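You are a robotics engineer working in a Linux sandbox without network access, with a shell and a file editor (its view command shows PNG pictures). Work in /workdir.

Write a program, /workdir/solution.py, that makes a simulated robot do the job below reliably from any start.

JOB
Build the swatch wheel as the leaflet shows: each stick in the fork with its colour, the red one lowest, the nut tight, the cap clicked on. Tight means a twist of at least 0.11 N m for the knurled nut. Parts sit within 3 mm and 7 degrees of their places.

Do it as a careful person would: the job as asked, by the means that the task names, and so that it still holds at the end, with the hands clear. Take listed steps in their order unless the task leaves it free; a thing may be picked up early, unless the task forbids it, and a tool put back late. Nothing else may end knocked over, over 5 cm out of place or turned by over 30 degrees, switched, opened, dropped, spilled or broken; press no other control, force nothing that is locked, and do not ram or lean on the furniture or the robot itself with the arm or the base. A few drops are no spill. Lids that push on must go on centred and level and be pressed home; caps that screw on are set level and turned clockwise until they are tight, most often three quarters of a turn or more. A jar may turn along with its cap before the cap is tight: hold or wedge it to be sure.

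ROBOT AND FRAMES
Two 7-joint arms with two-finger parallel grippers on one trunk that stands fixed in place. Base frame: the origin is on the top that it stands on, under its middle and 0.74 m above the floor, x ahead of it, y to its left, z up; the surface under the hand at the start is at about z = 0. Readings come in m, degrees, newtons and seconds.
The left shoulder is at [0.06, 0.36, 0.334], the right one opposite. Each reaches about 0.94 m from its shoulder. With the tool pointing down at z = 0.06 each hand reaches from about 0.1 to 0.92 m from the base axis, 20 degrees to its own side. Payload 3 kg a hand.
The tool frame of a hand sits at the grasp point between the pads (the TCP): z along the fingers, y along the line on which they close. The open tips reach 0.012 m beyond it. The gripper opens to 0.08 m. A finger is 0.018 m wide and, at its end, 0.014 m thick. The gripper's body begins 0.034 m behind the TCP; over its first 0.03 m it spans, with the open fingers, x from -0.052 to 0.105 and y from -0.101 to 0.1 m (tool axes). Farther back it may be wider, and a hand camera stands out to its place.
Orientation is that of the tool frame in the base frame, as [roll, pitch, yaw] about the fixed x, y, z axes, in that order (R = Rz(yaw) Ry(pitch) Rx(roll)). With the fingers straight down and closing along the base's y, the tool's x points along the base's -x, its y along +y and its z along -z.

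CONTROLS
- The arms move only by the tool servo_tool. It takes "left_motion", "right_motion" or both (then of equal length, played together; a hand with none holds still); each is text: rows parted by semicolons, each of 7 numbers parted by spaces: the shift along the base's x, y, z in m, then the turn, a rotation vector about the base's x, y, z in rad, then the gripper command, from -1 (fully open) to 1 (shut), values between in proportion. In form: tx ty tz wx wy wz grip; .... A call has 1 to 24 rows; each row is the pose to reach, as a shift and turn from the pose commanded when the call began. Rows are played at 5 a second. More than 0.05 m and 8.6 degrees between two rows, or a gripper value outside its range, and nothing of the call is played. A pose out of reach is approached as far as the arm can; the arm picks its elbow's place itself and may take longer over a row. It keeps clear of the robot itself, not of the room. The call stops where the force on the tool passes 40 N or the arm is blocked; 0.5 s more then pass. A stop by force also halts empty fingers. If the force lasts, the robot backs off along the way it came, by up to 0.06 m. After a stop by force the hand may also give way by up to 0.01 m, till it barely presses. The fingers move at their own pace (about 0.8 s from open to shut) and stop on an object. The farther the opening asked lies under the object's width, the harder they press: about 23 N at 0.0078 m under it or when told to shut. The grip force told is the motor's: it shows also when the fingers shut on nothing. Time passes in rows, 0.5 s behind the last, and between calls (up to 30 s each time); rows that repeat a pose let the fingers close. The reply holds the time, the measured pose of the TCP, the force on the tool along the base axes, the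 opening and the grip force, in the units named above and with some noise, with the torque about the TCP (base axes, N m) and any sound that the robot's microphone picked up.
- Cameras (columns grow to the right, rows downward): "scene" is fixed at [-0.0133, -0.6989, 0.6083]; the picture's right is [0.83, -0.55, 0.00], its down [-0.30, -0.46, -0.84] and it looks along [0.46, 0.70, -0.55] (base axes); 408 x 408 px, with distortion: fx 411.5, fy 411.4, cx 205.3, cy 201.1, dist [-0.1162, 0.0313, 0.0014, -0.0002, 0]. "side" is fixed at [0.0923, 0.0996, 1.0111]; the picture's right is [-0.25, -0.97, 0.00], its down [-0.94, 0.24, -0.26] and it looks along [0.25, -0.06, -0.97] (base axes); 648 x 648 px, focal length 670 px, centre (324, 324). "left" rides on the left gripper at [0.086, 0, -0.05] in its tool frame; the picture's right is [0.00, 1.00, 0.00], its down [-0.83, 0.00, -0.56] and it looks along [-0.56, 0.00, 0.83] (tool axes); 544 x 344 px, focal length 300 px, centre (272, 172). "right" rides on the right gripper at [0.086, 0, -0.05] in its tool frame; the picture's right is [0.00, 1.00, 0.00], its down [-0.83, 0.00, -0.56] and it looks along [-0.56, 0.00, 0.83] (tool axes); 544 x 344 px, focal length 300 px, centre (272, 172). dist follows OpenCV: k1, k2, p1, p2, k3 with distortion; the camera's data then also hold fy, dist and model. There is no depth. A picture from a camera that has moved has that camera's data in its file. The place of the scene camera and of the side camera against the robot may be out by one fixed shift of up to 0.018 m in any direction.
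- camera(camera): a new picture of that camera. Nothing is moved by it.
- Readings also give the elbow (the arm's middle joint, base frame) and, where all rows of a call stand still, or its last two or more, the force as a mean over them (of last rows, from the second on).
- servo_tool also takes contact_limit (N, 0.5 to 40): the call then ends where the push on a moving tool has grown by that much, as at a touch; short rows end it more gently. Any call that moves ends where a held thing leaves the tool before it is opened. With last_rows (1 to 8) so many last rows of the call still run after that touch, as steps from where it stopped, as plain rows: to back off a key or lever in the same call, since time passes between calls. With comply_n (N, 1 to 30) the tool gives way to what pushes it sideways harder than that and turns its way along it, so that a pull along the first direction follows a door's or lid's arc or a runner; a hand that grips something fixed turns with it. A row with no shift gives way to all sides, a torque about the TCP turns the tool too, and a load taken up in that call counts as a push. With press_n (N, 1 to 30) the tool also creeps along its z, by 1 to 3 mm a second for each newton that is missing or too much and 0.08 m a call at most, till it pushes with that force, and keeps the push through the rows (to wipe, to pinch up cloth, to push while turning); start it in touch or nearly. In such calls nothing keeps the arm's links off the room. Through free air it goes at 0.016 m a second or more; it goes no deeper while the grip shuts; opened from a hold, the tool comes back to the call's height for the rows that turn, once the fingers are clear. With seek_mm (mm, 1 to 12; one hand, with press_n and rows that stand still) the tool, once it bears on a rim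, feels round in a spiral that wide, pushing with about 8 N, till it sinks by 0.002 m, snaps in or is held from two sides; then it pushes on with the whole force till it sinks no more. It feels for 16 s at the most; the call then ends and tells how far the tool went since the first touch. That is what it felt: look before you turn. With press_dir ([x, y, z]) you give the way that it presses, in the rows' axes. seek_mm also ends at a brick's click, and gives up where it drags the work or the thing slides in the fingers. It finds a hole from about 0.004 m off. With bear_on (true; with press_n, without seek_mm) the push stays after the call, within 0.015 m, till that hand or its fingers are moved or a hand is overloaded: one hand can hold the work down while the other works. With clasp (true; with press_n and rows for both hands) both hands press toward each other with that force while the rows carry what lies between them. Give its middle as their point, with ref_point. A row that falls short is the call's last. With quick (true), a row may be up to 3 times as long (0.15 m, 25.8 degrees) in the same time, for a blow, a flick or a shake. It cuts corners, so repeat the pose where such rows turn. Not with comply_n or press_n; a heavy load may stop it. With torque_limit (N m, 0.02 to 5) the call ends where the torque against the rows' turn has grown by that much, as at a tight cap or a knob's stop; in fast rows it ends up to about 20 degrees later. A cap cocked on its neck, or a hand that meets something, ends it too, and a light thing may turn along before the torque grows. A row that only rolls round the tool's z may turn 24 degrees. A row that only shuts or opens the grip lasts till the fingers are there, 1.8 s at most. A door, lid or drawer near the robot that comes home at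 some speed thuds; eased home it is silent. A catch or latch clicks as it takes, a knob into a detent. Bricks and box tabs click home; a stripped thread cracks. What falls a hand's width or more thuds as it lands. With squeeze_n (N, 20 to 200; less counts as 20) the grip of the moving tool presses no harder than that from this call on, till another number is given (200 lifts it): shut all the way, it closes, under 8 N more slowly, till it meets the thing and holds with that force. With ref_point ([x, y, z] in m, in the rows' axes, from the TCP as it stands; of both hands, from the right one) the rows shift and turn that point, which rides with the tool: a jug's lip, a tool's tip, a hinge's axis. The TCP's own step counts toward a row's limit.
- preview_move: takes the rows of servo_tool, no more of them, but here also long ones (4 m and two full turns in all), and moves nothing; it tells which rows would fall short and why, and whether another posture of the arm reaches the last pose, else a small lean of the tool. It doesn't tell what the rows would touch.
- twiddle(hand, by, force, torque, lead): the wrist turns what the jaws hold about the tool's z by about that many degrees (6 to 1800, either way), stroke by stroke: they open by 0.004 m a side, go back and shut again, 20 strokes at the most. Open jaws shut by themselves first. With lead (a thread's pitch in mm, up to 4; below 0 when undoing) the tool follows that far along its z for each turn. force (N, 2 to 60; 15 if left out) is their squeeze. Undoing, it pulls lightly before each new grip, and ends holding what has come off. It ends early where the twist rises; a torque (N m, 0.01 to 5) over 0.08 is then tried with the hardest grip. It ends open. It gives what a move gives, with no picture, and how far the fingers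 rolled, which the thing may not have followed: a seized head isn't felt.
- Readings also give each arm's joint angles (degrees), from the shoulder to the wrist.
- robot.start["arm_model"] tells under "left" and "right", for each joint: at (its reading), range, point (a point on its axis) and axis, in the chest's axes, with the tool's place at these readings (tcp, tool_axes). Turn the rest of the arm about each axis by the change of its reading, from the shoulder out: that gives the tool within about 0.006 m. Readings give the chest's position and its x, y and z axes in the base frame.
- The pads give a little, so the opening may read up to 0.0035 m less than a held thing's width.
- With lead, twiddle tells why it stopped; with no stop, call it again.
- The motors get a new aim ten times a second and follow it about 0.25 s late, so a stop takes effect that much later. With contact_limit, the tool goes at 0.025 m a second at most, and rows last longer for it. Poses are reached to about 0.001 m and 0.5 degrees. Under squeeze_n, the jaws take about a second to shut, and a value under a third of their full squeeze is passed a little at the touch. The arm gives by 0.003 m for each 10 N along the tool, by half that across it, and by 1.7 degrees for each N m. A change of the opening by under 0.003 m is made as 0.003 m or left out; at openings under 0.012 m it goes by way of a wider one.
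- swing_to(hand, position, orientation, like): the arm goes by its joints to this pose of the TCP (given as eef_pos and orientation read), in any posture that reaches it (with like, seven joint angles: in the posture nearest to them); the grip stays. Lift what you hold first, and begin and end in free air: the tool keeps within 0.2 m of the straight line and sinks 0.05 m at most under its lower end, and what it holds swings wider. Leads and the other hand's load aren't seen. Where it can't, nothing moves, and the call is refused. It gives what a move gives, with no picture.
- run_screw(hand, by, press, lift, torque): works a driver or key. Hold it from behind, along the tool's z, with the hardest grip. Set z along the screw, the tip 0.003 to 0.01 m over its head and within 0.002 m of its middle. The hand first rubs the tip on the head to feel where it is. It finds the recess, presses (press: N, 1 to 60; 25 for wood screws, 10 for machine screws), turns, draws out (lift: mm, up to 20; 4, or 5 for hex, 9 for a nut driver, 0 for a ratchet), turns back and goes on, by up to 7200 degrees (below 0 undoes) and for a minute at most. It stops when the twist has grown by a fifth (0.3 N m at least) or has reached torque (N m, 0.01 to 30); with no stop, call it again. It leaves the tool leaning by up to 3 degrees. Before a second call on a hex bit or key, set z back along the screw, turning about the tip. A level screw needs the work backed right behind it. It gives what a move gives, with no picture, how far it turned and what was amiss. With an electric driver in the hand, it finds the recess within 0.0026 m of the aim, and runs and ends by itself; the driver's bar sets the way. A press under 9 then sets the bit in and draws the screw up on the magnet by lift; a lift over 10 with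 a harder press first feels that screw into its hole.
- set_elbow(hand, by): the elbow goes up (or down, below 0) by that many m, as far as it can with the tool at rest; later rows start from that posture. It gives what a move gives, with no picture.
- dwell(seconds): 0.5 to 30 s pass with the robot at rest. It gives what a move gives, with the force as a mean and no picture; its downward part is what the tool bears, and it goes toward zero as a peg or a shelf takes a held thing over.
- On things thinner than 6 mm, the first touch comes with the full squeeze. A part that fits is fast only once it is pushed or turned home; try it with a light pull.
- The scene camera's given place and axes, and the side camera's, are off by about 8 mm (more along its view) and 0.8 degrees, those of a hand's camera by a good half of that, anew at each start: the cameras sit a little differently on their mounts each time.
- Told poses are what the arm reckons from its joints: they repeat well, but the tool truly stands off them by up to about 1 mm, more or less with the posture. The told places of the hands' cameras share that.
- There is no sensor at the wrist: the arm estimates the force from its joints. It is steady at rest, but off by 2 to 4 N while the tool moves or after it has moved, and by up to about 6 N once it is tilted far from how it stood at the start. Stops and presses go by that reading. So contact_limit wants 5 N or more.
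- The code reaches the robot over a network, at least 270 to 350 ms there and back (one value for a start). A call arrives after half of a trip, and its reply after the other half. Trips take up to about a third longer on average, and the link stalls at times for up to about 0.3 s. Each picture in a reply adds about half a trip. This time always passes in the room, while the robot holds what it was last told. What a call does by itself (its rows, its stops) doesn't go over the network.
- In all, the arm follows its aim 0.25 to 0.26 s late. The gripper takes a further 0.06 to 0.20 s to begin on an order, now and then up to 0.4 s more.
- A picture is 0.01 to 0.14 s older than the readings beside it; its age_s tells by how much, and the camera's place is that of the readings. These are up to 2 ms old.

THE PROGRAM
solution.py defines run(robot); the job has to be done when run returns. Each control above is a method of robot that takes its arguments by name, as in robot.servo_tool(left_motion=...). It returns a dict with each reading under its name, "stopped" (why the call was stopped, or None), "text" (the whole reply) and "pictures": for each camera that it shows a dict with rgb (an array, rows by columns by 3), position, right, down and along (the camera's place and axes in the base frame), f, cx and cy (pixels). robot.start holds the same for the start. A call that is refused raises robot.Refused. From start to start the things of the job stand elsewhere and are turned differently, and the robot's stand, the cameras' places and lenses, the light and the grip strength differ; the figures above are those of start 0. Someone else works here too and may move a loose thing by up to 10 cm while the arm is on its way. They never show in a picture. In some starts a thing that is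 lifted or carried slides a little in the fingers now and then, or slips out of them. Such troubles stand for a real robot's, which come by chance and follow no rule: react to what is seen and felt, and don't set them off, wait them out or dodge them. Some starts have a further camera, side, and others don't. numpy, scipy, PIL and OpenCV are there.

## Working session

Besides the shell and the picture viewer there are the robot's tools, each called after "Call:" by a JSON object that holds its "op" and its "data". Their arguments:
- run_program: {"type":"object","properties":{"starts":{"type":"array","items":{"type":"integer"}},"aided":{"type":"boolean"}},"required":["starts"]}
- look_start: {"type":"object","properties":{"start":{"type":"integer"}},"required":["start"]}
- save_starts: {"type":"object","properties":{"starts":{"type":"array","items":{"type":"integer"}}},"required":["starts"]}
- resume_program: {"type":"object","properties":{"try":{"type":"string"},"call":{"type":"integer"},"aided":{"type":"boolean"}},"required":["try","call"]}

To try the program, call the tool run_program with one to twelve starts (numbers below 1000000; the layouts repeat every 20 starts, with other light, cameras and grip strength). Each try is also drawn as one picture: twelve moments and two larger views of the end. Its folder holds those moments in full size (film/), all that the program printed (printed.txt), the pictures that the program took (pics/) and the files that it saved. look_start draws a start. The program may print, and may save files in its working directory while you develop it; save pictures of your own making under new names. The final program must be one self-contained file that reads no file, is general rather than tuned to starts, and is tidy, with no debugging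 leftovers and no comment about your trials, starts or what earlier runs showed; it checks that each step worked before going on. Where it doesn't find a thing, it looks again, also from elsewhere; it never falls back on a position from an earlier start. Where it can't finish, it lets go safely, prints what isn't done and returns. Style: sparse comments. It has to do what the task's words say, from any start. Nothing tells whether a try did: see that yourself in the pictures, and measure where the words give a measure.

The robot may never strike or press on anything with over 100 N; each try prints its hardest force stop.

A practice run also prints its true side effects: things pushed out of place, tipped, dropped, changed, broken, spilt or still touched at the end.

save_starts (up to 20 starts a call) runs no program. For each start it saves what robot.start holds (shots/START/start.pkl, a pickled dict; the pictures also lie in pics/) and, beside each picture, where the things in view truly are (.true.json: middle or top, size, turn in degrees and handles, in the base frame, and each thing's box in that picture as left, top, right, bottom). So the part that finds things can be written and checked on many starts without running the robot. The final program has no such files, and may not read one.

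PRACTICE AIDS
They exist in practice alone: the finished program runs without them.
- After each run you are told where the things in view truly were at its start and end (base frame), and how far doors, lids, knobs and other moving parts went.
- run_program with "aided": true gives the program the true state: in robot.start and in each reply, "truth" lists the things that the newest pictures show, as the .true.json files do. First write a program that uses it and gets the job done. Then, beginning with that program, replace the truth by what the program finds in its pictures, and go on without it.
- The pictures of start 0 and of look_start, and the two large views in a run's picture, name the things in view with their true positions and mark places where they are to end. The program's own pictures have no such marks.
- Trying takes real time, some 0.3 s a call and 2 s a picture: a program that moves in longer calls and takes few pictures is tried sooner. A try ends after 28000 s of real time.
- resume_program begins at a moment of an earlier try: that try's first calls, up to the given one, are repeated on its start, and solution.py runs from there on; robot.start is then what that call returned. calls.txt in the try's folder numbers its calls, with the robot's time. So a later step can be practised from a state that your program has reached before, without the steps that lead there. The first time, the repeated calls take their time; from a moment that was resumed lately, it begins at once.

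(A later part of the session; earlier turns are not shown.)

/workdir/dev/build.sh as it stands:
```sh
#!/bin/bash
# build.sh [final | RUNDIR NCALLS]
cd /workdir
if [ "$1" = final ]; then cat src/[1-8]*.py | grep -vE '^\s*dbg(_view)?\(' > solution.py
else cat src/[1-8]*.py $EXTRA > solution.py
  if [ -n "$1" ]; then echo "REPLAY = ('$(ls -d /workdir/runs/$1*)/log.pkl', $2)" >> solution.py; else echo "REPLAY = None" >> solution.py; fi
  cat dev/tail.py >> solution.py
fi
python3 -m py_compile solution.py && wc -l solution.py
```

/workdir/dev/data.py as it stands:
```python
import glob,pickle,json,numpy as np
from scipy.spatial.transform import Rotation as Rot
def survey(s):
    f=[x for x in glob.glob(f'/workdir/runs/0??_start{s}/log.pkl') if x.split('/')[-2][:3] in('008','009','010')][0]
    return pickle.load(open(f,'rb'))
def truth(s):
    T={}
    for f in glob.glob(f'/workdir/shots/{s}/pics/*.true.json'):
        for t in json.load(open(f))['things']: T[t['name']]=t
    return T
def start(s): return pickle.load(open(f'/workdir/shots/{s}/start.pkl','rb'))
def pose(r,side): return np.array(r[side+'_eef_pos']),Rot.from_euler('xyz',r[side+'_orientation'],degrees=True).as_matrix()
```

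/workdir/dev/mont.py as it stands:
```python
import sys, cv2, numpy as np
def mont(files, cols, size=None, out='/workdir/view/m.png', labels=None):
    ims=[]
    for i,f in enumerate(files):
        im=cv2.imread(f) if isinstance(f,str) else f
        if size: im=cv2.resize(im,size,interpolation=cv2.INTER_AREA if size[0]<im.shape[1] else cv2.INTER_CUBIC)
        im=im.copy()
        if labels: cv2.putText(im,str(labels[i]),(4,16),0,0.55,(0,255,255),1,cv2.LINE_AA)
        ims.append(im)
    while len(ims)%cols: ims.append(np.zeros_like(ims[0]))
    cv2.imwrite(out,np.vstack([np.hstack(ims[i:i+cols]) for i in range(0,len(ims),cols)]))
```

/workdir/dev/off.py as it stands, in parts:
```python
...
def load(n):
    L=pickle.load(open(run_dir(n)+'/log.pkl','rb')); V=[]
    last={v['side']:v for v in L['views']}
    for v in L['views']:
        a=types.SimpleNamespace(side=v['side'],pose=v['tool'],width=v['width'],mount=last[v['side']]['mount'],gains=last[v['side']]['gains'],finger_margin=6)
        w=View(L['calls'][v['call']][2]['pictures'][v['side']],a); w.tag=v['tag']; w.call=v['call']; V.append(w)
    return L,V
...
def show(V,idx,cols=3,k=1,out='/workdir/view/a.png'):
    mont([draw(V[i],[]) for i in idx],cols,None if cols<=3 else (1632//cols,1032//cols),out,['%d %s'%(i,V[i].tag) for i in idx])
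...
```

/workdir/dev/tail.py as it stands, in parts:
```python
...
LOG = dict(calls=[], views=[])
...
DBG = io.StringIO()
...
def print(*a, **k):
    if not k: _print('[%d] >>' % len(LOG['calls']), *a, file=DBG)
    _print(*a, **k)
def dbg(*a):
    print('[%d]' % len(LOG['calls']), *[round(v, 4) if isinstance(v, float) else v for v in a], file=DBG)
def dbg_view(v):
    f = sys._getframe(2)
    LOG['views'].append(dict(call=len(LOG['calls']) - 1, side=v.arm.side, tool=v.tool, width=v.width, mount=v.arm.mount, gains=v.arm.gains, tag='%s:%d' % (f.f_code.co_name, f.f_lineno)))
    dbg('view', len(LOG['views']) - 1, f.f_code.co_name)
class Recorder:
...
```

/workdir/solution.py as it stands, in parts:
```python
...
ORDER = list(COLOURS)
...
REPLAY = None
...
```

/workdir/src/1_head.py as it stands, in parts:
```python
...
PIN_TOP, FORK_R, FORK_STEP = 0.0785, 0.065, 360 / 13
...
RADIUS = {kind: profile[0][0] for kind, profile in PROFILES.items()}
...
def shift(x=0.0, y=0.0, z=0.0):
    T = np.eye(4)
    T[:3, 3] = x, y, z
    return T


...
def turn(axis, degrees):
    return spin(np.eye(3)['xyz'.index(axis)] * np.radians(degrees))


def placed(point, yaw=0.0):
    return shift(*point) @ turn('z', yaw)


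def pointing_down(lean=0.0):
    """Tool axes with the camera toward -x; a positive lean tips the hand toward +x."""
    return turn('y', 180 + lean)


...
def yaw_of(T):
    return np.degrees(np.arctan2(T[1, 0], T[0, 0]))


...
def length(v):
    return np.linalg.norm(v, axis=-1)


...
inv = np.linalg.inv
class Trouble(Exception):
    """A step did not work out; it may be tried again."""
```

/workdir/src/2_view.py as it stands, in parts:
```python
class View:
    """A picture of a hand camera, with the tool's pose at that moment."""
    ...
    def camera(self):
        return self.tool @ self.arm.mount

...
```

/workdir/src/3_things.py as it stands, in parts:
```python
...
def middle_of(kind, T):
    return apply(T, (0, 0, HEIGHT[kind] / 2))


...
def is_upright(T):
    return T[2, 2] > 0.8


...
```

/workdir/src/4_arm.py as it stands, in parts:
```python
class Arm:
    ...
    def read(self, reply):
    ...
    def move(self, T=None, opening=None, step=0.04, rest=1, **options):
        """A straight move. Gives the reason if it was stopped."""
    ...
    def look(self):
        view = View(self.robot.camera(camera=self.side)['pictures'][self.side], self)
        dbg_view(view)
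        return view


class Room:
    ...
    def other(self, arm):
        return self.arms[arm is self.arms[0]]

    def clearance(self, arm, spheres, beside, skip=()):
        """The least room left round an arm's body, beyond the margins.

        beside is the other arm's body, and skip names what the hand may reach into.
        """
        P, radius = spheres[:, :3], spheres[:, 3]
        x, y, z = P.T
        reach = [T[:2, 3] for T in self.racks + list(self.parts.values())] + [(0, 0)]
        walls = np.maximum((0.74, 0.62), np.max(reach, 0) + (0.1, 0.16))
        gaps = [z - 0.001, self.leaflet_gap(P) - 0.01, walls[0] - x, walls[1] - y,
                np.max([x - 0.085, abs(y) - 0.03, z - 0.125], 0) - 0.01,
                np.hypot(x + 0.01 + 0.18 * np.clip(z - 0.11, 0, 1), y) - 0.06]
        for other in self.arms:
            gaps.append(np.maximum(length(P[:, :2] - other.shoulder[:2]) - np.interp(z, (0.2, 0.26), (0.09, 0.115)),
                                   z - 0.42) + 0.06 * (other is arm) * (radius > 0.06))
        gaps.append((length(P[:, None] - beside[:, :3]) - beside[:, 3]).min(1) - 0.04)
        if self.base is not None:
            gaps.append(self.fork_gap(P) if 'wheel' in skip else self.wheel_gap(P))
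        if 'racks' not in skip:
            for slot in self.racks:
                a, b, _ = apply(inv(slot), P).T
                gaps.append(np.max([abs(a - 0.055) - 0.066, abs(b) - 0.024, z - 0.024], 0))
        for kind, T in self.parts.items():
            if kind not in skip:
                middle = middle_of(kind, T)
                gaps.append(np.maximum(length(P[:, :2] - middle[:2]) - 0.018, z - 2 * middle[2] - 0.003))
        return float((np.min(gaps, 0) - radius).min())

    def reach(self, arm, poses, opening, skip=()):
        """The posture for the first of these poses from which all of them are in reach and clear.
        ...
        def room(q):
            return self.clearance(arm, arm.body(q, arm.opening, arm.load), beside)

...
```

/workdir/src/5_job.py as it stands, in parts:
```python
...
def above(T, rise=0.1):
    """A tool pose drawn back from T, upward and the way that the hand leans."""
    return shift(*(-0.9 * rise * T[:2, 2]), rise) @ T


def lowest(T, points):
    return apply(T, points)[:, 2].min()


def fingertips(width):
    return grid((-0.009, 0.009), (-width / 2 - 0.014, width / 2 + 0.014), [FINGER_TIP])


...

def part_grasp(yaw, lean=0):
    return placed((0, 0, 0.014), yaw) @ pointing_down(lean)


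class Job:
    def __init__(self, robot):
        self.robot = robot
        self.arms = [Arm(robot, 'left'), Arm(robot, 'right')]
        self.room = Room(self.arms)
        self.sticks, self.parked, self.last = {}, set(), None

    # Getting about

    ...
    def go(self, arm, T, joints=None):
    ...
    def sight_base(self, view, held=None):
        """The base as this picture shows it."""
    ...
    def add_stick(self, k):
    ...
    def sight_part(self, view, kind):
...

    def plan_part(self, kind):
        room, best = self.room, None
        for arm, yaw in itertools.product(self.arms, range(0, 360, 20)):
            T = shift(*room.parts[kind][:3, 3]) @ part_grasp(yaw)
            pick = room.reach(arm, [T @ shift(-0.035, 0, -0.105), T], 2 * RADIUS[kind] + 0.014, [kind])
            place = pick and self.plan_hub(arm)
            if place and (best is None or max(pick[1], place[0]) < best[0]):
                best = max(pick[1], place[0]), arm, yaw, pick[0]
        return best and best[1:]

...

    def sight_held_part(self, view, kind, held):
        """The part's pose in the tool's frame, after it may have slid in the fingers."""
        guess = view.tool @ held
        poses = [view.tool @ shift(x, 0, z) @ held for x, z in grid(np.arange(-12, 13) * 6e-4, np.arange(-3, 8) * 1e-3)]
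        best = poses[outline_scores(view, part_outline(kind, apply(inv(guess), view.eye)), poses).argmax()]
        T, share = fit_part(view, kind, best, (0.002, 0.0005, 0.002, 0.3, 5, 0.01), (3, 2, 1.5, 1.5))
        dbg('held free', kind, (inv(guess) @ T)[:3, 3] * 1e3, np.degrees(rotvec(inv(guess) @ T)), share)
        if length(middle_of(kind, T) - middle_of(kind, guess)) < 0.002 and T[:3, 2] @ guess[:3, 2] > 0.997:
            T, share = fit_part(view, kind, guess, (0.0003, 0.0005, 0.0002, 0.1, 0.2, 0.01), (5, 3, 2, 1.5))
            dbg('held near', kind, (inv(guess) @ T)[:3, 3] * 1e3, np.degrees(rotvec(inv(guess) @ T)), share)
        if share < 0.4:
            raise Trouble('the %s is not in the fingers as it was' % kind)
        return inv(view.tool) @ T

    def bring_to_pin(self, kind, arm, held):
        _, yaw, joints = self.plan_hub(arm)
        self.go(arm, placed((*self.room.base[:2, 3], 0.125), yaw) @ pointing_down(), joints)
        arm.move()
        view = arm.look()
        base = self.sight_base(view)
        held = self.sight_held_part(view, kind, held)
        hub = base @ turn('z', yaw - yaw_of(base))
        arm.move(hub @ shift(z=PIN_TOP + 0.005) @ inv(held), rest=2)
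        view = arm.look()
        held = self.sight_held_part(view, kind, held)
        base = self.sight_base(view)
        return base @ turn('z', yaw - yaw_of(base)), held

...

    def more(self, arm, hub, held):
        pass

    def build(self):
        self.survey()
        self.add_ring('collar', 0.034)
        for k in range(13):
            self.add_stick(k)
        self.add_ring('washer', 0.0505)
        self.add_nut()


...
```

```bash
cd /workdir; cat dev/tail.py dev/off.py; ls dev runs
```

```text
import pickle, sys, time, traceback
np.set_printoptions(precision=2, suppress=True, linewidth=200)
LOG = dict(calls=[], views=[])
import io
DBG = io.StringIO()
_print = print
def print(*a, **k):
    if not k: _print('[%d] >>' % len(LOG['calls']), *a, file=DBG)
    _print(*a, **k)
def dbg(*a):
    print('[%d]' % len(LOG['calls']), *[round(v, 4) if isinstance(v, float) else v for v in a], file=DBG)
def dbg_view(v):
    f = sys._getframe(2)
    LOG['views'].append(dict(call=len(LOG['calls']) - 1, side=v.arm.side, tool=v.tool, width=v.width, mount=v.arm.mount, gains=v.arm.gains, tag='%s:%d' % (f.f_code.co_name, f.f_lineno)))
    dbg('view', len(LOG['views']) - 1, f.f_code.co_name)
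class Recorder:
    def __init__(s, robot, old=None, n=0):
        s.robot, s.old, s.n = robot, old, n
        s.Refused = robot.Refused
        s.start = LOG['start'] = old['start'] if old else robot.start
    def __getattr__(s, name):
        def call(**kw):
            i = len(LOG['calls'])
            if i < s.n:
                nm, _, r = s.old['calls'][i]
                assert nm == name, 'replay differs at %d: %s, not %s' % (i, name, nm)
            else:
                try: r = getattr(s.robot, name)(**kw)
                except s.Refused as e: r = str(e)
            LOG['calls'].append((name, kw, r))
            if isinstance(r, str): raise s.Refused(r)
            return r
        return call
_run = run
def run(robot):
    old = pickle.load(open(REPLAY[0], 'rb')) if REPLAY else None
    try: _run(Recorder(robot, old, REPLAY[1] if REPLAY else 0))
    except Exception: traceback.print_exc(file=sys.stdout)
    finally:
        pickle.dump(LOG, open('log.pkl', 'wb')); open('dbg.txt', 'w').write(DBG.getvalue())
        print('calls', len(LOG['calls']), 'views', len(LOG['views']), 'cpu', round(time.process_time()))
import sys,glob,pickle,time,types; sys.path.insert(0,'/workdir/dev')
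import numpy as np, cv2
dbg=dbg_view=lambda *a,**k:None
for f in sorted(glob.glob('/workdir/src/[1-8]*.py')): exec(compile(open(f).read(),f,'exec'))
from data import survey,truth,start
from mont import mont
np.set_printoptions(precision=2,suppress=True,linewidth=170)
def told_pose(r,side):
    T=shift(*r[side+'_eef_pos']); T[:3,:3]=Rotation.from_euler('xyz',r[side+'_orientation'],degrees=True).as_matrix(); return T
def told_cam(p):
    T=shift(*p['position']); T[:3,:3]=Rotation.from_matrix(np.c_[p['right'],p['down'],p['along']]).as_matrix(); return T
def old_views(log):
    arms={}; out=[]
    for l in log:
        side=l['side']; pic=l['pic'] if 'pic' in l else l['pictures'][side]; T=told_pose(l['arm'],side)
        if side not in arms:
            m=np.median(pic['rgb'].reshape(-1,3),0)/TABLE_TINT
            arms[side]=types.SimpleNamespace(mount=inv(T)@told_cam(pic),gains=(m.mean()/m).astype('float32'),finger_margin=50,side=side)
        a=arms[side]; a.pose=T; a.width=l['arm'][side+'_gripper_width']; out.append(View(pic,a))
    return out
def draw(view,items,k=1,crop=None,rot=True):
    im=cv2.resize((255*(np.clip(view.image(),0,255)/255)**.8).astype('uint8')[:,:,::-1],None,fx=k,fy=k,interpolation=cv2.INTER_CUBIC)
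    for P,col in items:
        for u,v in (view.project(P)+.5)*k-.5:
            if 0<=u<im.shape[1]-1 and 0<=v<im.shape[0]-1: im[int(round(v)),int(round(u))]=col
    if crop is not None:
        u,v=((view.project(np.array(crop[0]))+.5)*k).astype(int); im=cv2.getRectSubPix(im,crop[1],(float(u),float(v)))
    return cv2.rotate(im,cv2.ROTATE_180) if rot else im
def run_dir(n): return sorted(glob.glob('/workdir/runs/%s*'%n))[-1]
def load(n):
    L=pickle.load(open(run_dir(n)+'/log.pkl','rb')); V=[]
    last={v['side']:v for v in L['views']}
    for v in L['views']:
        a=types.SimpleNamespace(side=v['side'],pose=v['tool'],width=v['width'],mount=last[v['side']]['mount'],gains=last[v['side']]['gains'],finger_margin=6)
        w=View(L['calls'][v['call']][2]['pictures'][v['side']],a); w.tag=v['tag']; w.call=v['call']; V.append(w)
    return L,V
def pts(T,o): return apply(T,o[:,:3])
def show(V,idx,cols=3,k=1,out='/workdir/view/a.png'):
    mont([draw(V[i],[]) for i in idx],cols,None if cols<=3 else (1632//cols,1032//cols),out,['%d %s'%(i,V[i].tag) for i in idx])
def recal(L,V,B=None,upto=None,verbose=False):
    B=L['base'] if B is None else B
    for side in ('left','right'):
        W=[v for v in V if v.arm.side==side]; seen=[]
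        for v in W:
            if upto is not None and v.call>upto: continue
            b,sh=fit_base(v,B,loose=True)
            if sh>.75 and v.colours(pts(b,base_outline(v,b,())))[1].mean()>.55: seen.append((v.tool,inv(v.camera)@b))
        told=W[0].arm.mount
        def misses(x):
            rows=[x[:3]/.01,x[3:6]/.015,x[8:9]/.0002]
            for tool,base in seen:
                e=inv(placed(x[6:9],x[9]))@tool@nudged(told,x)@base; far=length(base[:3,3])**2
                rows+=[e[:3,3]/(.0003+far*np.array([.003,.003,.008])),rotvec(e)/(.015,.015,.003)]
            return np.concatenate(rows)
        f=least_squares(misses,np.r_[np.zeros(6),B[:3,3],yaw_of(B)],loss='soft_l1',x_scale=[.001]*9+[.1])
        if verbose: print(side,len(seen),f.x[:9]*1e3,'cost %.1f'%f.cost)
        for v in W: v.arm.mount=nudged(told,f.x)
    return placed((*f.x[6:8],0),f.x[9])
def zoom(v,c,outl,size=270,span=.04):
    k=size/(span*300/length(v.eye-c)); im=draw(v,[],k,(c,(size,size)),rot=False)
    for P,col in outl:
        for u in (v.project(P)-v.project(c))*k+(size-1)/2: cv2.circle(im,tuple(int(round(a)) for a in u),1,col,-1)
    return cv2.rotate(im,cv2.ROTATE_180)
def zpart(v,kind,T,**k): return zoom(v,middle_of(kind,T),[(pts(T,part_outline(kind,apply(inv(T),v.eye))),(0,0,255))],**k)
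dev:
ba1.pkl
ba1.py
build.sh
data.py
geo.py
lib0.py
lib1.py
mont.py
off.py
showlog.py
t1.py
t10.py
t11.py
t12.py
t13.py
t14.py
t15.py
t2.py
t3.py
t4.py
t5.py
t6.py
t7.py
t8.py
t9.py
tail.py
world.pkl
x1.py
x2.py

runs:
002_start1
003_start0
004_start0
005_start0
006_start0
007_start0
008_start5
009_start0
009_start1
009_start10
009_start2
009_start3
009_start4
009_start6
009_start7
009_start8
009_start9
010_start11
010_start12
010_start13
010_start14
010_start15
010_start16
010_start17
010_start18
010_start19
011_start0
012_start0
013_start0
014_start0
015_start0
016_start0
017_start0
017_start21
017_start42
017_start63
017_start87
018_start0
019_start0
```

View /workdir/start0/pics/000_side.png

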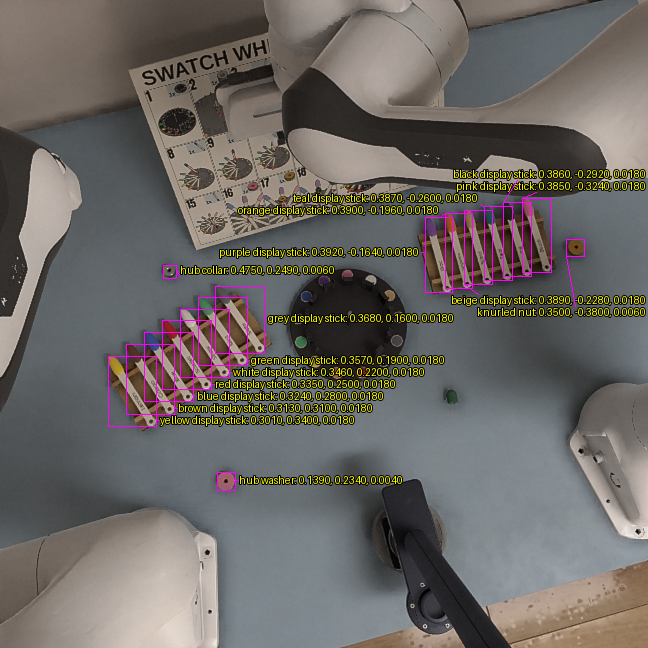

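```bash
cd /workdir; cat dev/t4.py dev/x2.py; cat runs/019_start0/printed.txt | tail -30; tail -20 runs/018_start0/dbg.txt; ls runs/018_start0; cat dev/data.py
```

```text
from off import *
W=pickle.load(open('/workdir/dev/world.pkl','rb'))
for s in map(int,sys.argv[1:]) if sys.argv[1:] else range(20):
    t0=time.time()
    rb=types.SimpleNamespace(start=start(s)); job=Job(rb); room=job.room; T=truth(s)
    room.base=placed((*W[s]['base'][:2,3],0),180); room.leaflet=W[s]['leaf']
    job.sticks={n.split()[0]:placed((*t['centre'][:2],.017),t['yaw'])@shift(-.0555) for n,t in T.items() if 'stick' in n}
    room.racks=list(job.sticks.values()); out=[]
    for k,c in enumerate(ORDER):
        room.stack=k; p=job.plan_stick(k)
        if not p: out.append(c[:3]+':NONE'); continue
        G=p[1]; lean=np.degrees(np.arcsin(-G[0,2])); at=(G@shift(z=.008))[0,3]
        out.append('%s%s%s'%(p[0].side[0],'%.0f'%lean if abs(lean)>1 else '','@%.0f'%(at*1e3) if abs(at-.04)>1e-4 else ''))
    print(s,(room.base[:2,3]*1e3).round(),' '.join(out),'%.1fs'%(time.time()-t0))


def explore(self):
    self.room.leaflet = placed((0.51, 0, 0), 4)
    L, R = self.arms
    for arm in self.arms:
        arm.move(shift(-0.03, 0, 0.39 - arm.aim[2, 3]) @ arm.aim)
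    def pv(arm, way, n=24):
        rows = '; '.join('%f %f %f 0 0 0 0.5' % tuple(np.array(way) * k / n) for k in range(1, n + 1))
        return self.robot.preview_move(**{arm.side + '_motion': rows})['text']
    for z, yaw, lean in ((0.13, 0, 0), (0.13, 0, 25), (0.13, -90, 0)):
        self.go(R, placed((0.37, 0.34, z), yaw) @ pointing_down(lean))
        R.move(opening=0.02)
        print(z, yaw, lean, pv(R, (-0.24, 0, 0))[:700])
        for x in np.arange(0.34, 0.18, -0.01):
            T = placed((x, 0.34, z), yaw) @ pointing_down(lean)
            try:
                R.swing(T, R.solve(T, R.joints)[0])
            except self.robot.Refused as e:
                print('swing refused at', x, e); break
        R.move(shift(0.05) @ R.aim)
Job.build = explore
0.13 0 0 right hand would fall short: row 14, 15, 16, 17, 18, 19, 20, 21, 22, 23, 24 (row 14: the arm would meet the other arm; short by 0.01 m and 0.0 degrees; no clear posture reaches the last pose from here)
swing refused at 0.29 it found no way there; nothing moved
0.13 0 25 right hand would fall short: row 19, 20, 21, 22, 23, 24 (row 19: the arm would meet the other arm; short by 0.01 m and 0.0 degrees; no clear posture reaches the last pose from here)
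swing refused at 0.1999999999999999 it found no way there; nothing moved
0.13 -90 0 right hand would fall short: row 14, 15, 16, 17, 18, 19, 20, 21, 22, 23, 24 (row 14: the arm would meet the other arm; short by 0.01 m and 0.0 degrees; no clear posture reaches the last pose from here)
swing refused at 0.27999999999999997 it found no way there; nothing moved
calls 43 views 0 cpu 1
[125] view 35 thread_stick
[125] tipped -1.0 0.5371 0.1292
[126]   r [284.6  18.4  38.6] w 0.0099 F [-0.7  1.1  1.3] q [ 56.1  20.3   2.5 147.2  -3.6  12.2 -90. ] 
[127] view 36 add_stick
[128]   r [284.6  18.4  38.7] w 0.0158 F [-0.8  1.1  1.1] q [ 56.1  20.3   2.5 147.2  -3.6  12.3 -90. ] 
[129]   r [283.9  18.  124.9] w 0.0158 F [ 0.8 -1.9  0.4] q [ 56.2   5.    3.1 149.3  -0.4  25.4 -92.4] 
[130] view 37 add_stick
[130] base [320.09  -0.39  -0.43] [0.   0.   0.46] 0.8355
[130] seated [1.5 1.5 0. ] 0.8753 0.8753
[130] PLAN yellow right [0.04 0.   0.01] [71.89 45.88 -0.   80.75 -0.   53.38 51.68] [ 58.86   7.76  -0.   145.56  -0.01  26.69 -66.12]
[131] refused it found no way there; nothing moved
[132]   r [285.  176.  144.8] w 0.0158 F [ 0.2 -0.8  0.1] q [ 67.7  20.7  -0.6 120.7   1.4  38.6 -19.7] 
[133] refused it found no way there; nothing moved
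[134] refused it found no way there; nothing moved
[135]   r [286.5 254.4 154.6] w 0.0158 F [-0.1 -0.9 -0.7] q [ 68.8  30.4   1.  102.9  -0.1  46.8  16.5] 
[136] refused it found no way there; nothing moved
[137] refused it found no way there; nothing moved
[138]   r [286.7 294.3 159.2] w 0.0158 F [ 0.   0.2 -1.8] q [72.  36.2 -1.4 92.2  1.6 51.9 33. ] 
[139] refused it found no way there; nothing moved
[139] >> Not finished: the right arm finds no clear way
calls.txt
dbg.txt
film
film.png
log.pkl
pics
printed.txt
solution.py
import glob,pickle,json,numpy as np
from scipy.spatial.transform import Rotation as Rot
def survey(s):
    f=[x for x in glob.glob(f'/workdir/runs/0??_start{s}/log.pkl') if x.split('/')[-2][:3] in('008','009','010')][0]
    return pickle.load(open(f,'rb'))
def truth(s):
    T={}
    for f in glob.glob(f'/workdir/shots/{s}/pics/*.true.json'):
        for t in json.load(open(f))['things']: T[t['name']]=t
    return T
def start(s): return pickle.load(open(f'/workdir/shots/{s}/start.pkl','rb'))
def pose(r,side): return np.array(r[side+'_eef_pos']),Rot.from_euler('xyz',r[side+'_orientation'],degrees=True).as_matrix()
```

```bash
cd /workdir; python3 - <<'E'
import re
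p='src/4_arm.py'; s=open(p).read()
s=s.replace("""        for other in self.arms:
            gaps.append(np.maximum(length(P[:, :2] - other.shoulder[:2]) - np.interp(z, (0.2, 0.26), (0.09, 0.115)),
                                   z - 0.42) + 0.06 * (other is arm) * (radius > 0.06))
""","""        for other in self.arms:
            slack = 0.06 * (radius > 0.06) if other is arm else np.where(radius > 0, -0.07, -0.03 * (z > 0.1))
            gaps.append(np.maximum(length(P[:, :2] - other.shoulder[:2]) - np.interp(z, (0.2, 0.26), (0.09, 0.115)),
                                   z - 0.42) + slack)
""")
open(p,'w').write(s)
E
cd dev; python3 t4.py; cd ..; dev/build.sh
```

```text
0 [318.  -2.] r r r10@48 r r10 r r r10 r l l20 l l 1.3s
1 [ 371. -101.] l l l r r10 l l r10 l l l l l 0.8s
2 [ 316. -148.] l l10 l gre:NONE r20 l l r10 r l10 l gre:NONE r20 2.1s
3 [364. -49.] r10@30 r yel:NONE r l r10@48 r r10 r r l36 r r10 1.7s
4 [323. -51.] r l10 r r l10 r l10 r10@48 r l10 l10 l l10 1.5s
5 [ 330. -101.] r r36 r r r36@48 r l20@48 r36 l r36 r10 l r30 2.7s
6 [ 361. -144.] l r l r r l r r r r l l r@30 0.3s
7 [ 322. -144.] l10@30 l10 r r r10@48 r l r10 r r10@48 l10 l r20 2.4s
8 [367. -60.] r r r r r r r r l r l20 l r 0.7s
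9 [ 326. -102.] l l l r l10 l l r30 l l10 l l l10@48 1.1s
10 [366. -56.] r l l10 r r20 r l10 r10 r l10 l10 l l10 1.3s
11 [365. -52.] l l l r r10 l l r10 l l l l r10 0.8s
12 [362.   1.] l l l r l l r l10 l l l l l 0.5s
13 [319.  42.] r10@48 l r20 r r r10 l l r10 l l30 r r 1.2s
14 [367. 146.] l10@48 r l20 l10 l l20 l l l20 l l20 l10 r 2.6s
15 [ 363. -148.] l l r r r10 r l r10 r l l10 l r10@30 1.6s
16 [ 371. -147.] r r20 r r r20 r r20 r10 r r20 l gre:NONE r10 2.2s
17 [372.  38.] r10@30 r l10 r r l20 r r10 r l l10@48 r r 1.2s
18 [ 371. -149.] l r l r r l r r r r l l r 0.3s
19 [279. -98.] l l10 r r r10 r l10 r l l l10 l r20 1.6s
1323 solution.py
```

Call:
{"op": "run_program", "data": {"starts": [0]}}

```text
start 0: the program ran to its end; ended at 543 s after 375 calls; force stops 0; side effects: none; picture: runs/020_start0/film.png
truly, at the start (base frame, m): hub collar middle [0.475, 0.249, 0.006], turned -8.0 degrees; red display stick middle [0.335, 0.25, 0.018], turned 20.0 degrees; orange display stick middle [0.39, -0.196, 0.018], turned -2.0 degrees; yellow display stick middle [0.301, 0.34, 0.018], turned 20.0 degrees; green display stick middle [0.357, 0.19, 0.018], turned 20.0 degrees; teal display stick middle [0.387, -0.26, 0.018], turned -2.0 degrees; blue display stick middle [0.324, 0.28, 0.018], turned 20.0 degrees; purple display stick middle [0.392, -0.164, 0.018], turned -2.0 degrees; pink display stick middle [0.385, -0.324, 0.018], turned -2.0 degrees; white display stick middle [0.346, 0.22, 0.018], turned 20.0 degrees; beige display stick middle [0.389, -0.228, 0.018], turned -2.0 degrees; brown display stick middle [0.313, 0.31, 0.018], turned 20.0 degrees; grey display stick middle [0.368, 0.16, 0.018], turned 20.0 degrees; black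 display stick middle [0.386, -0.292, 0.018], turned -2.0 degrees; hub washer middle [0.139, 0.234, 0.004], turned 62.0 degrees; knurled nut middle [0.35, -0.38, 0.006], turned -147.0 degrees
truly, at the end (base frame, m): hub collar middle [0.32, 0.0, 0.018], turned -9.0 degrees; red display stick middle [0.265, 0.0, 0.026], turned -180.0 degrees; orange display stick middle [0.271, 0.025, 0.028], turned 152.0 degrees; yellow display stick middle [0.288, 0.045, 0.031], turned 125.0 degrees; green display stick middle [0.313, 0.055, 0.033], turned 97.0 degrees; teal display stick middle [0.34, 0.052, 0.035], turned 69.0 degrees; blue display stick middle [0.362, 0.038, 0.037], turned 42.0 degrees; purple display stick middle [0.374, 0.014, 0.039], turned 14.0 degrees; pink display stick middle [0.374, -0.013, 0.041], turned -13.0 degrees; white display stick middle [0.362, -0.037, 0.043], turned -41.0 degrees; beige display stick middle [0.34, -0.052, 0.045], turned -69.0 degrees; brown display stick middle [0.314, -0.056, 0.047], turned -96.0 degrees; grey display stick middle [0.288, -0.046, 0.049], turned -124.0 degrees; black display stick middle [0.271, -0.026, 0.051], turned -152.0 degrees; hub washer middle [0.139, 0.234, 0.004], turned 62.0 degrees; knurled nut middle [0.35, -0.38, 0.006], turned -147.0 degrees
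Not finished: no grasp for the washer
calls 375 views 115 cpu 24
```

```bash
cd /workdir; python3 - <<'E'
p='src/5_job.py'; s=open(p).read()
a=s.index("def part_grasp(yaw, lean=0):"); b=s.index("class Job:")
s=s[:a]+'''def part_grasp(lean=0):
    """The tool's pose over a point of the top, with the fingertips just clear of it."""
    return shift(z=0.002 - lowest(pointing_down(lean), fingertips(0))) @ pointing_down(lean)


def before(grasp):
    """The pose from which the camera sees what lies at this grasp."""
    return grasp @ shift(-0.02, 0, -0.105)


'''+s[b:]
a=s.index("    def plan_part(self, kind):"); b=s.index("    def sight_held_part(")
s=s[:a]+'''    def footing(self, kind, yaw):
        x, y, z = middle_of(kind, self.room.parts[kind])
        return placed((x, y, 0), yaw)

    def picks(self, kind, lean, yaws=range(0, 360, 20)):
        """Ways to take a part with this lean, the easiest first: (cost, arm, yaw, posture)."""
        found = []
        for arm, yaw in itertools.product(self.arms, yaws):
            T = self.footing(kind, yaw) @ part_grasp(lean)
            pick = self.room.reach(arm, [before(T), T], 2 * RADIUS[kind] + 0.014, [kind])
            if pick:
                found.append((pick[1], arm, yaw, pick[0]))
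        return sorted(found, key=lambda f: f[0])

    def plan_hub(self, arm, lean=0):
        plans = []
        for yaw in (0, -30, -60, -90, -120, -150):
            T = placed((*self.room.base[:2, 3], 0.11), yaw * arm.outward) @ part_grasp(lean)
            found = self.room.reach(arm, [T, shift(z=-0.06) @ T], 0.04, ['wheel'])
            if found:
                plans.append((found[1] + 0.002 * abs(yaw), yaw * arm.outward, found[0]))
        return min(plans, key=lambda p: p[0], default=None)

    def plan_part(self, kind, leans):
        plans = []
        for lean in leans:
            hubs = {arm: self.plan_hub(arm, lean) for arm in self.arms}
            plans += [(max(cost, hubs[arm][0]) + 0.05 * abs(lean), arm, yaw, lean, joints)
                      for cost, arm, yaw, joints in self.picks(kind, lean) if hubs[arm]]
            if any(plan[0] < 1.5 for plan in plans):
                break
        return min(plans, key=lambda p: p[0])[1:] if plans else None

    def take_part(self, kind, arm, yaw, lean, joints):
        dbg('PLAN', kind, arm.side, yaw, lean, joints)
        radius, grasp = RADIUS[kind], part_grasp(lean)
        self.go(arm, before(self.footing(kind, yaw) @ grasp), joints)
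        arm.move(opening=2 * radius + 0.014, rest=2)
        self.sight_part(arm.look(), kind)
        arm.move(self.footing(kind, yaw) @ grasp @ shift(z=-0.03))
        part = self.sight_part(arm.look(), kind)
        if arm.move(self.footing(kind, yaw) @ grasp, contact_limit=8):
            raise Trouble('the fingers met something beside the %s' % kind)
        arm.move(opening=0.0)
        if not -0.005 < arm.width - 2 * radius < 0.002:
            raise Trouble('the fingers missed the %s' % kind)
        held = inv(arm.pose) @ (self.footing(kind, yaw) if is_upright(part) else part)
        held[1, 3] = 0
        del self.room.parts[kind]
        arm.move(shift(z=0.02) @ arm.aim, rest=0)
        arm.move(above(arm.aim, 0.09))
        return held

'''+s[b:]
a=s.index("    def bring_to_pin("); b=s.index("    def more(")
s=s[:a]+'''    def bring_to_pin(self, kind, leans):
        plan = self.plan_part(kind, leans)
        if not plan:
            raise Trouble('no grasp for the %s' % kind)
        arm, _, lean, _ = plan
        held = self.take_part(kind, *plan)
        _, yaw, joints = self.plan_hub(arm, lean)
        self.go(arm, placed((*self.room.base[:2, 3], 0.11), yaw) @ part_grasp(lean), joints)
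        arm.move()
        view = arm.look()
        base = self.sight_base(view)
        held = self.sight_held_part(view, kind, held)
        hub = base @ turn('z', yaw - yaw_of(base))
        arm.move(hub @ shift(z=PIN_TOP + 0.005) @ inv(held), rest=2)
        view = arm.look()
        held = self.sight_held_part(view, kind, held)
        base = self.sight_base(view)
        return arm, base @ turn('z', yaw - yaw_of(base)), held

    def add_ring(self, kind, level):
        arm, hub, held = self.bring_to_pin(kind, (0, 15, 30, -15))
        arm.move(hub @ shift(z=PIN_TOP + 0.002) @ inv(held))
        if arm.move(hub @ shift(z=level) @ inv(held), contact_limit=10):
            print('the %s does not go on the pin' % kind)
        dbg_view(View(self.robot.camera(camera=arm.side)['pictures'][arm.side], arm))
        arm.move(opening=2 * RADIUS[kind] + 0.008)
        arm.move(shift(z=0.125 - arm.aim[2, 3]) @ arm.aim)
        arm.look()

    def add_nut(self):
        arm, hub, held = self.bring_to_pin('nut', [0])
        arm.move(hub @ shift(z=PIN_TOP + 0.002) @ inv(held))
        self.more(arm, hub, held)

'''+s[b:]
open(p,'w').write(s)
E
grep -n "part_grasp\|def part_grasp" src/5_job.py | head -20; sed -n 1,80p runs/020_start0/calls.txt | cut -c1-90 | tail -42; tail -5 runs/020_start0/calls.txt | cut -c1-120
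```

```text
30:def part_grasp(lean=0):
360:            T = self.footing(kind, yaw) @ part_grasp(lean)
369:            T = placed((*self.room.base[:2, 3], 0.11), yaw * arm.outward) @ part_grasp(lean)
387:        radius, grasp = RADIUS[kind], part_grasp(lean)
426:        self.go(arm, placed((*self.room.base[:2, 3], 0.11), yaw) @ part_grasp(lean), joints)
39 62.1 s camera
40 65.3 s swing_to
41 67.9 s swing_to
42 70.2 s swing_to
43 72.5 s swing_to
44 73.7 s servo_tool
45 74.0 s camera
46 75.9 s swing_to
47 77.1 s servo_tool
48 77.5 s camera
49 79.0 s servo_tool
50 80.8 s swing_to
51 82.0 s servo_tool
52 82.3 s camera
53 85.1 s swing_to
54 86.3 s servo_tool
55 86.7 s camera
56 90.2 s swing_to
57 91.6 s servo_tool
58 92.0 s camera
59 94.8 s swing_to
60 96.0 s servo_tool
61 96.3 s camera
62 98.7 s swing_to
63 100.0 s servo_tool
64 100.3 s camera
65 114.8 s swing_to
66 116.5 s servo_tool
67 116.9 s camera
68 118.7 s servo_tool
69 119.0 s camera
70 121.4 s servo_tool
71 122.8 s servo_tool
72 124.4 s servo_tool
73 126.6 s swing_to
74 127.8 s servo_tool
75 128.1 s camera
76 129.8 s servo_tool
77 130.1 s camera
78 131.6 s servo_tool
79 134.4 s servo_tool
80 134.8 s camera
371 539.5 s servo_tool
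372 539.8 s camera
373 541.4 s servo_tool
374 542.8 s servo_tool
375 543.1 s camera
```

```bash
cd /workdir; python3 - <<'E'
p='src/5_job.py'; s=open(p).read()
a=s.index("    def build(self):")
s=s[:a]+'''    def steps(self):
        return ([('survey', self.survey), ('collar', lambda: self.add_ring('collar', 0.034))] +
                [(colour + ' stick', lambda k=k: self.add_stick(k)) for k, colour in enumerate(ORDER)] +
                [('washer', lambda: self.add_ring('washer', 0.0505)), ('nut', self.add_nut)])

    def attempt(self, name, step):
        step()

    def build(self):
        for name, step in self.steps():
            self.attempt(name, step)


def run(robot):
    job = Job(robot)
    try:
        job.build()
    except Trouble as trouble:
        print('Not finished:', trouble)
'''
open(p,'w').write(s)
p='dev/tail.py'; s=open(p).read()
a=s.index("class Recorder:")
s=s[:a]+'''class Recorder:
    def __init__(s, robot, start):
        s.robot, s.Refused, s.start = robot, robot.Refused, start
        LOG['start'] = start
    def __getattr__(s, name):
        def call(**kw):
            try: r = getattr(s.robot, name)(**kw)
            except s.Refused as e: r = str(e)
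            LOG['calls'].append((name, kw, r))
            if isinstance(r, str): raise s.Refused(r)
            return r
        return call
class _P(pickle.Pickler):
    def persistent_id(s, o):
        if isinstance(o, Recorder): return 'robot'
        if isinstance(o, type) and o.__name__ in ('Job', 'Arm', 'Room', 'View'): return o.__name__
    def reducer_override(s, o):
        if type(o).__name__ in ('Job', 'Arm', 'Room', 'View'): return object.__new__, (type(o),), o.__dict__
        return NotImplemented
def freeze(job):
    f = io.BytesIO(); _P(f).dump(job); return f.getvalue()
def thaw(data, robot):
    class U(pickle.Unpickler):
        def persistent_load(s, p): return robot if p == 'robot' else globals()[p]
    return U(io.BytesIO(data)).load()
LOG['snaps'] = {}
def snap(job, name):
    LOG['snaps'][name] = (len(LOG['calls']), len(LOG['views']), freeze(job)); dbg('==== STEP', name)
_attempt, _steps, _init = Job.attempt, Job.steps, Job.__init__
def attempt(self, name, *a):
    snap(self, name); return _attempt(self, name, *a)
Job.attempt = attempt
_run = run
def run(robot):
    old = pickle.load(open(REPLAY[0], 'rb')) if REPLAY else None
    rec = Recorder(robot, old['start'] if old else robot.start)
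    if old:
        n, nv, data = old['snaps'][REPLAY[1]]
        LOG['calls'], LOG['views'] = old['calls'][:n], old['views'][:nv]
        def init(self, robot):
            _init(self, robot); other = thaw(data, robot)
            for a, b in zip(self.arms, other.arms):
                for k, v in a.__dict__.items(): b.__dict__.setdefault(k, v)
            for k, v in self.room.__dict__.items(): other.room.__dict__.setdefault(k, v)
            self.__dict__.update(other.__dict__)
        def steps(self):
            S = _steps(self); names = [s[0] for s in S]
            return S[names.index(REPLAY[1]):] if REPLAY[1] in names else [(REPLAY[1], lambda: resumed(self))]
        Job.__init__, Job.steps = init, steps
    try: _run(rec)
    except Exception: traceback.print_exc(file=sys.stdout)
    finally:
        pickle.dump(LOG, open('log.pkl', 'wb')); open('dbg.txt', 'w').write(DBG.getvalue())
        print('calls', len(LOG['calls']), 'views', len(LOG['views']), 'cpu', round(time.process_time()))
'''
open(p,'w').write(s)
E
cat > dev/build.sh <<'E'
#!/bin/bash
# build.sh [final | RUN SNAPNAME]   (prints the try and call for resume_program)
cd /workdir
if [ "$1" = final ]; then cat src/[1-8]*.py | grep -vE '^\s*(dbg(_view)?|snap)\(' > solution.py
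else cat src/[1-8]*.py $EXTRA > solution.py
  if [ -n "$1" ]; then D=$(ls -d /workdir/runs/$1* | head -1); echo "REPLAY = ('$D/log.pkl', '$2')" >> solution.py
    python3 -c "
import pickle,re
L=pickle.load(open('$D/log.pkl','rb')); n=L['snaps']['$2'][0]
print('$D'.split('/')[-1],'call',n,'refused before:',sum(isinstance(c[2],str) for c in L['calls'][:n]),'of',len(L['calls']),'calls.txt lines',len(open('$D/calls.txt').readlines()))"
  else echo "REPLAY = None" >> solution.py; fi
  cat dev/tail.py >> solution.py
fi
python3 -m py_compile solution.py && wc -l solution.py
E
cat > dev/x3.py <<'E'


def more(self, arm, hub, held):
    self.tmp = arm, hub, held
    snap(self, 'nut hover')
    arm.move(hub @ shift(z=0.058) @ inv(held), contact_limit=6, step=0.004)
    print(arm.reply['text'])
    print('nut z', (inv(hub) @ arm.pose @ held)[:3, 3] * 1e3)
    arm.look()
Job.more = more
E
EXTRA=dev/x3.py dev/build.sh
```

```text
1386 solution.py
```

Call:
{"op": "run_program", "data": {"starts": [0]}}

```text
start 0: the program ran to its end; ended at 175 s after 107 calls; force stops 0; side effects: sw red is still touched; picture: runs/021_start0/film.png
truly, at the start (base frame, m): hub collar middle [0.475, 0.249, 0.006], turned -8.0 degrees; red display stick middle [0.335, 0.25, 0.018], turned 20.0 degrees; orange display stick middle [0.39, -0.196, 0.018], turned -2.0 degrees; yellow display stick middle [0.301, 0.34, 0.018], turned 20.0 degrees; green display stick middle [0.357, 0.19, 0.018], turned 20.0 degrees; teal display stick middle [0.387, -0.26, 0.018], turned -2.0 degrees; blue display stick middle [0.324, 0.28, 0.018], turned 20.0 degrees; purple display stick middle [0.392, -0.164, 0.018], turned -2.0 degrees; pink display stick middle [0.385, -0.324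, 0.018], turned -2.0 degrees; white display stick middle [0.346, 0.22, 0.018], turned 20.0 degrees; beige display stick middle [0.389, -0.228, 0.018], turned -2.0 degrees; brown display stick middle [0.313, 0.31, 0.018], turned 20.0 degrees; grey display stick middle [0.368, 0.16, 0.018], turned 20.0 degrees; black display stick middle [0.386, -0.292, 0.018], turned -2.0 degrees; hub washer middle [0.139, 0.234, 0.004], turned 62.0 degrees; knurled nut middle [0.35, -0.38, 0.006], turned -147.0 degrees
truly, at the end (base frame, m): hub collar middle [0.32, 0.0, 0.018], turned 13.0 degrees; red display stick middle [0.266, 0.0, 0.087], turned 180.0 degrees; orange display stick middle [0.39, -0.196, 0.018], turned -2.0 degrees; yellow display stick middle [0.301, 0.34, 0.018], turned 20.0 degrees; green display stick middle [0.357, 0.19, 0.018], turned 20.0 degrees; teal display stick middle [0.387, -0.26, 0.018], turned -2.0 degrees; blue display stick middle [0.324, 0.28, 0.018], turned 20.0 degrees; purple display stick middle [0.392, -0.164, 0.018], turned -2.0 degrees; pink display stick middle [0.385, -0.324, 0.018], turned -2.0 degrees; white display stick middle [0.346, 0.22, 0.018], turned 20.0 degrees; beige display stick middle [0.389, -0.228, 0.018], turned -2.0 degrees; brown display stick middle [0.313, 0.31, 0.018], turned 20.0 degrees; grey display stick middle [0.368, 0.16, 0.018], turned 20.0 degrees; black display stick middle [0.386, -0.292, 0.018], turned -2.0 degrees; hub washer middle [0.139, 0.234, 0.004], turned 62.0 degrees; knurled nut middle [0.35, -0.38, 0.006], turned -147.0 degrees
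Not finished: the base is not where it was
calls 107 views 30 cpu 17
```

```bash
cd /workdir; tail -45 runs/021_start0/dbg.txt | cut -c1-150; cd dev; python3 -c "
from off import *
L,V=load('021'); show(V,range(len(V)-6,len(V)))"
```

```text
[78] view 21 bring_to_pin
[78] held free collar [-1.87 -0.05  0.94] [-0.01  1.8  -0.  ] 0.9456
[78] held near collar [-0.04  0.   -0.02] [ 0.    0.11 -0.  ] 0.8473
[78] base [319.71  -0.26   0.3 ] [ 0.01 -0.    0.01] 0.8271
[79]   l [319.    0.3  95. ] w 0.0175 F [0.9 3.4 0.6] q [ 53.3  10.5   0.9 148.3  -0.5  21.   54.6] 
[80]   l [319.    0.1  47.7] w 0.0175 F [0.5 0.6 2.4] q [ 53.4  18.9   0.7 146.9  -1.   14.   54.9] 
[81] view 22 <lambda>
[82]   l [319.    0.2  47.8] w 0.0257 F [0.3 0.6 2.4] q [ 53.4  18.8   0.7 146.9  -1.   14.   54.9] 
[83]   l [317.8  -0.1 124.6] w 0.0257 F [1.4 0.8 1.3] q [ 52.9   5.5   1.4 148.6  -0.4  25.7  54.6] 
[84] view 23 add_ring
[84] ==== STEP red stick
[84] PLAN red right [0.04 0.   0.01] [ 66.69  33.63   0.01 102.49   0.02  43.9   46.16] [  58.6     3.07   -0.    152.43   -0.01   24.5  -121.34]
[85]   l [298.9 210.  432.6] w 0.0257 F [0.8 1.  0.5] q [ 31.3 -51.7   0.8 147.3   0.2  84.2   9.3] 
[86]   l [280.  420.1 699.6] w 0.0257 F [ 2.   0.8 -0.1] q [-13.4 -39.7  -0.7  97.   -0.5 122.7 -59.2] 
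[87]   r [299.2 -87.8 431.7] w 0.0799 F [ 1.7 -1.2 -0.4] q [ 46.8 -35.7   1.5 137.8   0.7  78.2  15.1] 
[88]   r [320.2 243.5 124.2] w 0.0799 F [-1.  -0.4 -0.5] q [ 66.1  33.7   0.7 102.6  -0.9  43.7  46.9] 
[89]   r [320.4 243.5 124.7] w 0.0188 F [-0.8 -0.2 -0.4] q [ 66.   33.8   0.7 102.2  -0.8  44.3  46.8] 
[90] view 24 take_stick
[90] stick red [ 0.63  0.11 -0.05] 0.9907 [0.83 0.21 0.23]
[91]   r [320.5 244.2  49.8] w 0.0188 F [ 0.7 -0.7  0.2] q [ 65.9  42.1   0.9 100.7  -1.2  37.5  47. ] 
[92] view 25 take_stick
[92] stick red [-0.05  0.38  0.27] 0.9444 [0.67 0.3  0.3 ]
[93]   r [320.4 243.5  25.2] w 0.0188 F [ 2.2 -1.1  1.1] q [ 65.9  44.9   0.8 100.1  -1.4  34.9  47.2] 
[94]   r [320.4 243.5  25.3] w 0.0099 F [ 2.2 -1.1  1.3] q [ 66.   44.9   0.8 100.1  -1.4  34.9  47.2] 
[95]   r [320.3 244.   50. ] w 0.0099 F [ 1.2 -1.3  0.1] q [ 65.9  41.9   0.9 101.   -1.4  37.   47.2] 
[96]   r [320.1 244.  125.5] w 0.0099 F [-0.1 -1.1 -0.4] q [ 65.6  33.6   1.3 102.4  -1.3  44.   47.2] 
[97]   r [279.7  -0.  123.3] w 0.0099 F [ 0.9 -0.8  0.4] q [  53.2    3.     5.2  152.5    0.    24.4 -120.9] 
[98]   r [279.8  -0.1 123.2] w 0.0099 F [ 1.1 -0.7  0.2] q [  53.2    3.     5.3  152.5    0.    24.4 -121.4] 
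[99] view 26 thread_stick
[99] base [320.67   0.01  -0.06] [0.   0.   0.38] 0.9455
[100]   r [281.2  -0.7  93.4] w 0.0099 F [-1.  -1.   2.2] q [  52.9    8.4    5.1  152.2   -1.4   19.3 -120.6] 
[101] view 27 thread_stick
[101] held [ 0.21 -0.15  0.04] [ 0.08 -0.46  0.22] 0.816
[101] base [320.77   0.05  -0.35] [ 0.    0.   -0.05] 0.7821
[102]   r [281.4   0.1  89.3] w 0.0099 F [-0.3 -1.3  1.4] q [  53.4    9.2    4.5  151.9   -3.    18.8 -119.2] 
[102] hover [-0.35 -0.12 81.84]
[103]   r [281.2   0.   84. ] w 0.0099 F [-1.7 -1.1  1.8] q [  53.7   10.2    4.2  151.9   -4.    17.6 -118.2] stopped in row 5 (right hand): the forc
[104] view 28 thread_stick
[104] tipped 6.0 0.6381 0.6381
[105]   r [281.   -0.2  94.2] w 0.0099 F [-0.4 -1.1  0.9] q [  53.4    8.3    4.6  152.2   -3.5   19.3 -118.6] 
[106]   r [282.   -0.   92.8] w 0.0099 F [-0.7 -1.3  0.7] q [  48.8    9.2    8.8  149.9    8.7   24.  -130.5] 
[107] view 29 thread_stick
[107] held [-0.42  0.22 -0.3 ] [-0.01 -0.22 -0.  ] 0.7724
[107] base [320.77   0.05   0.  ] [ 0.  0. -0.] 0.0
[107] >> Not finished: the base is not where it was
```

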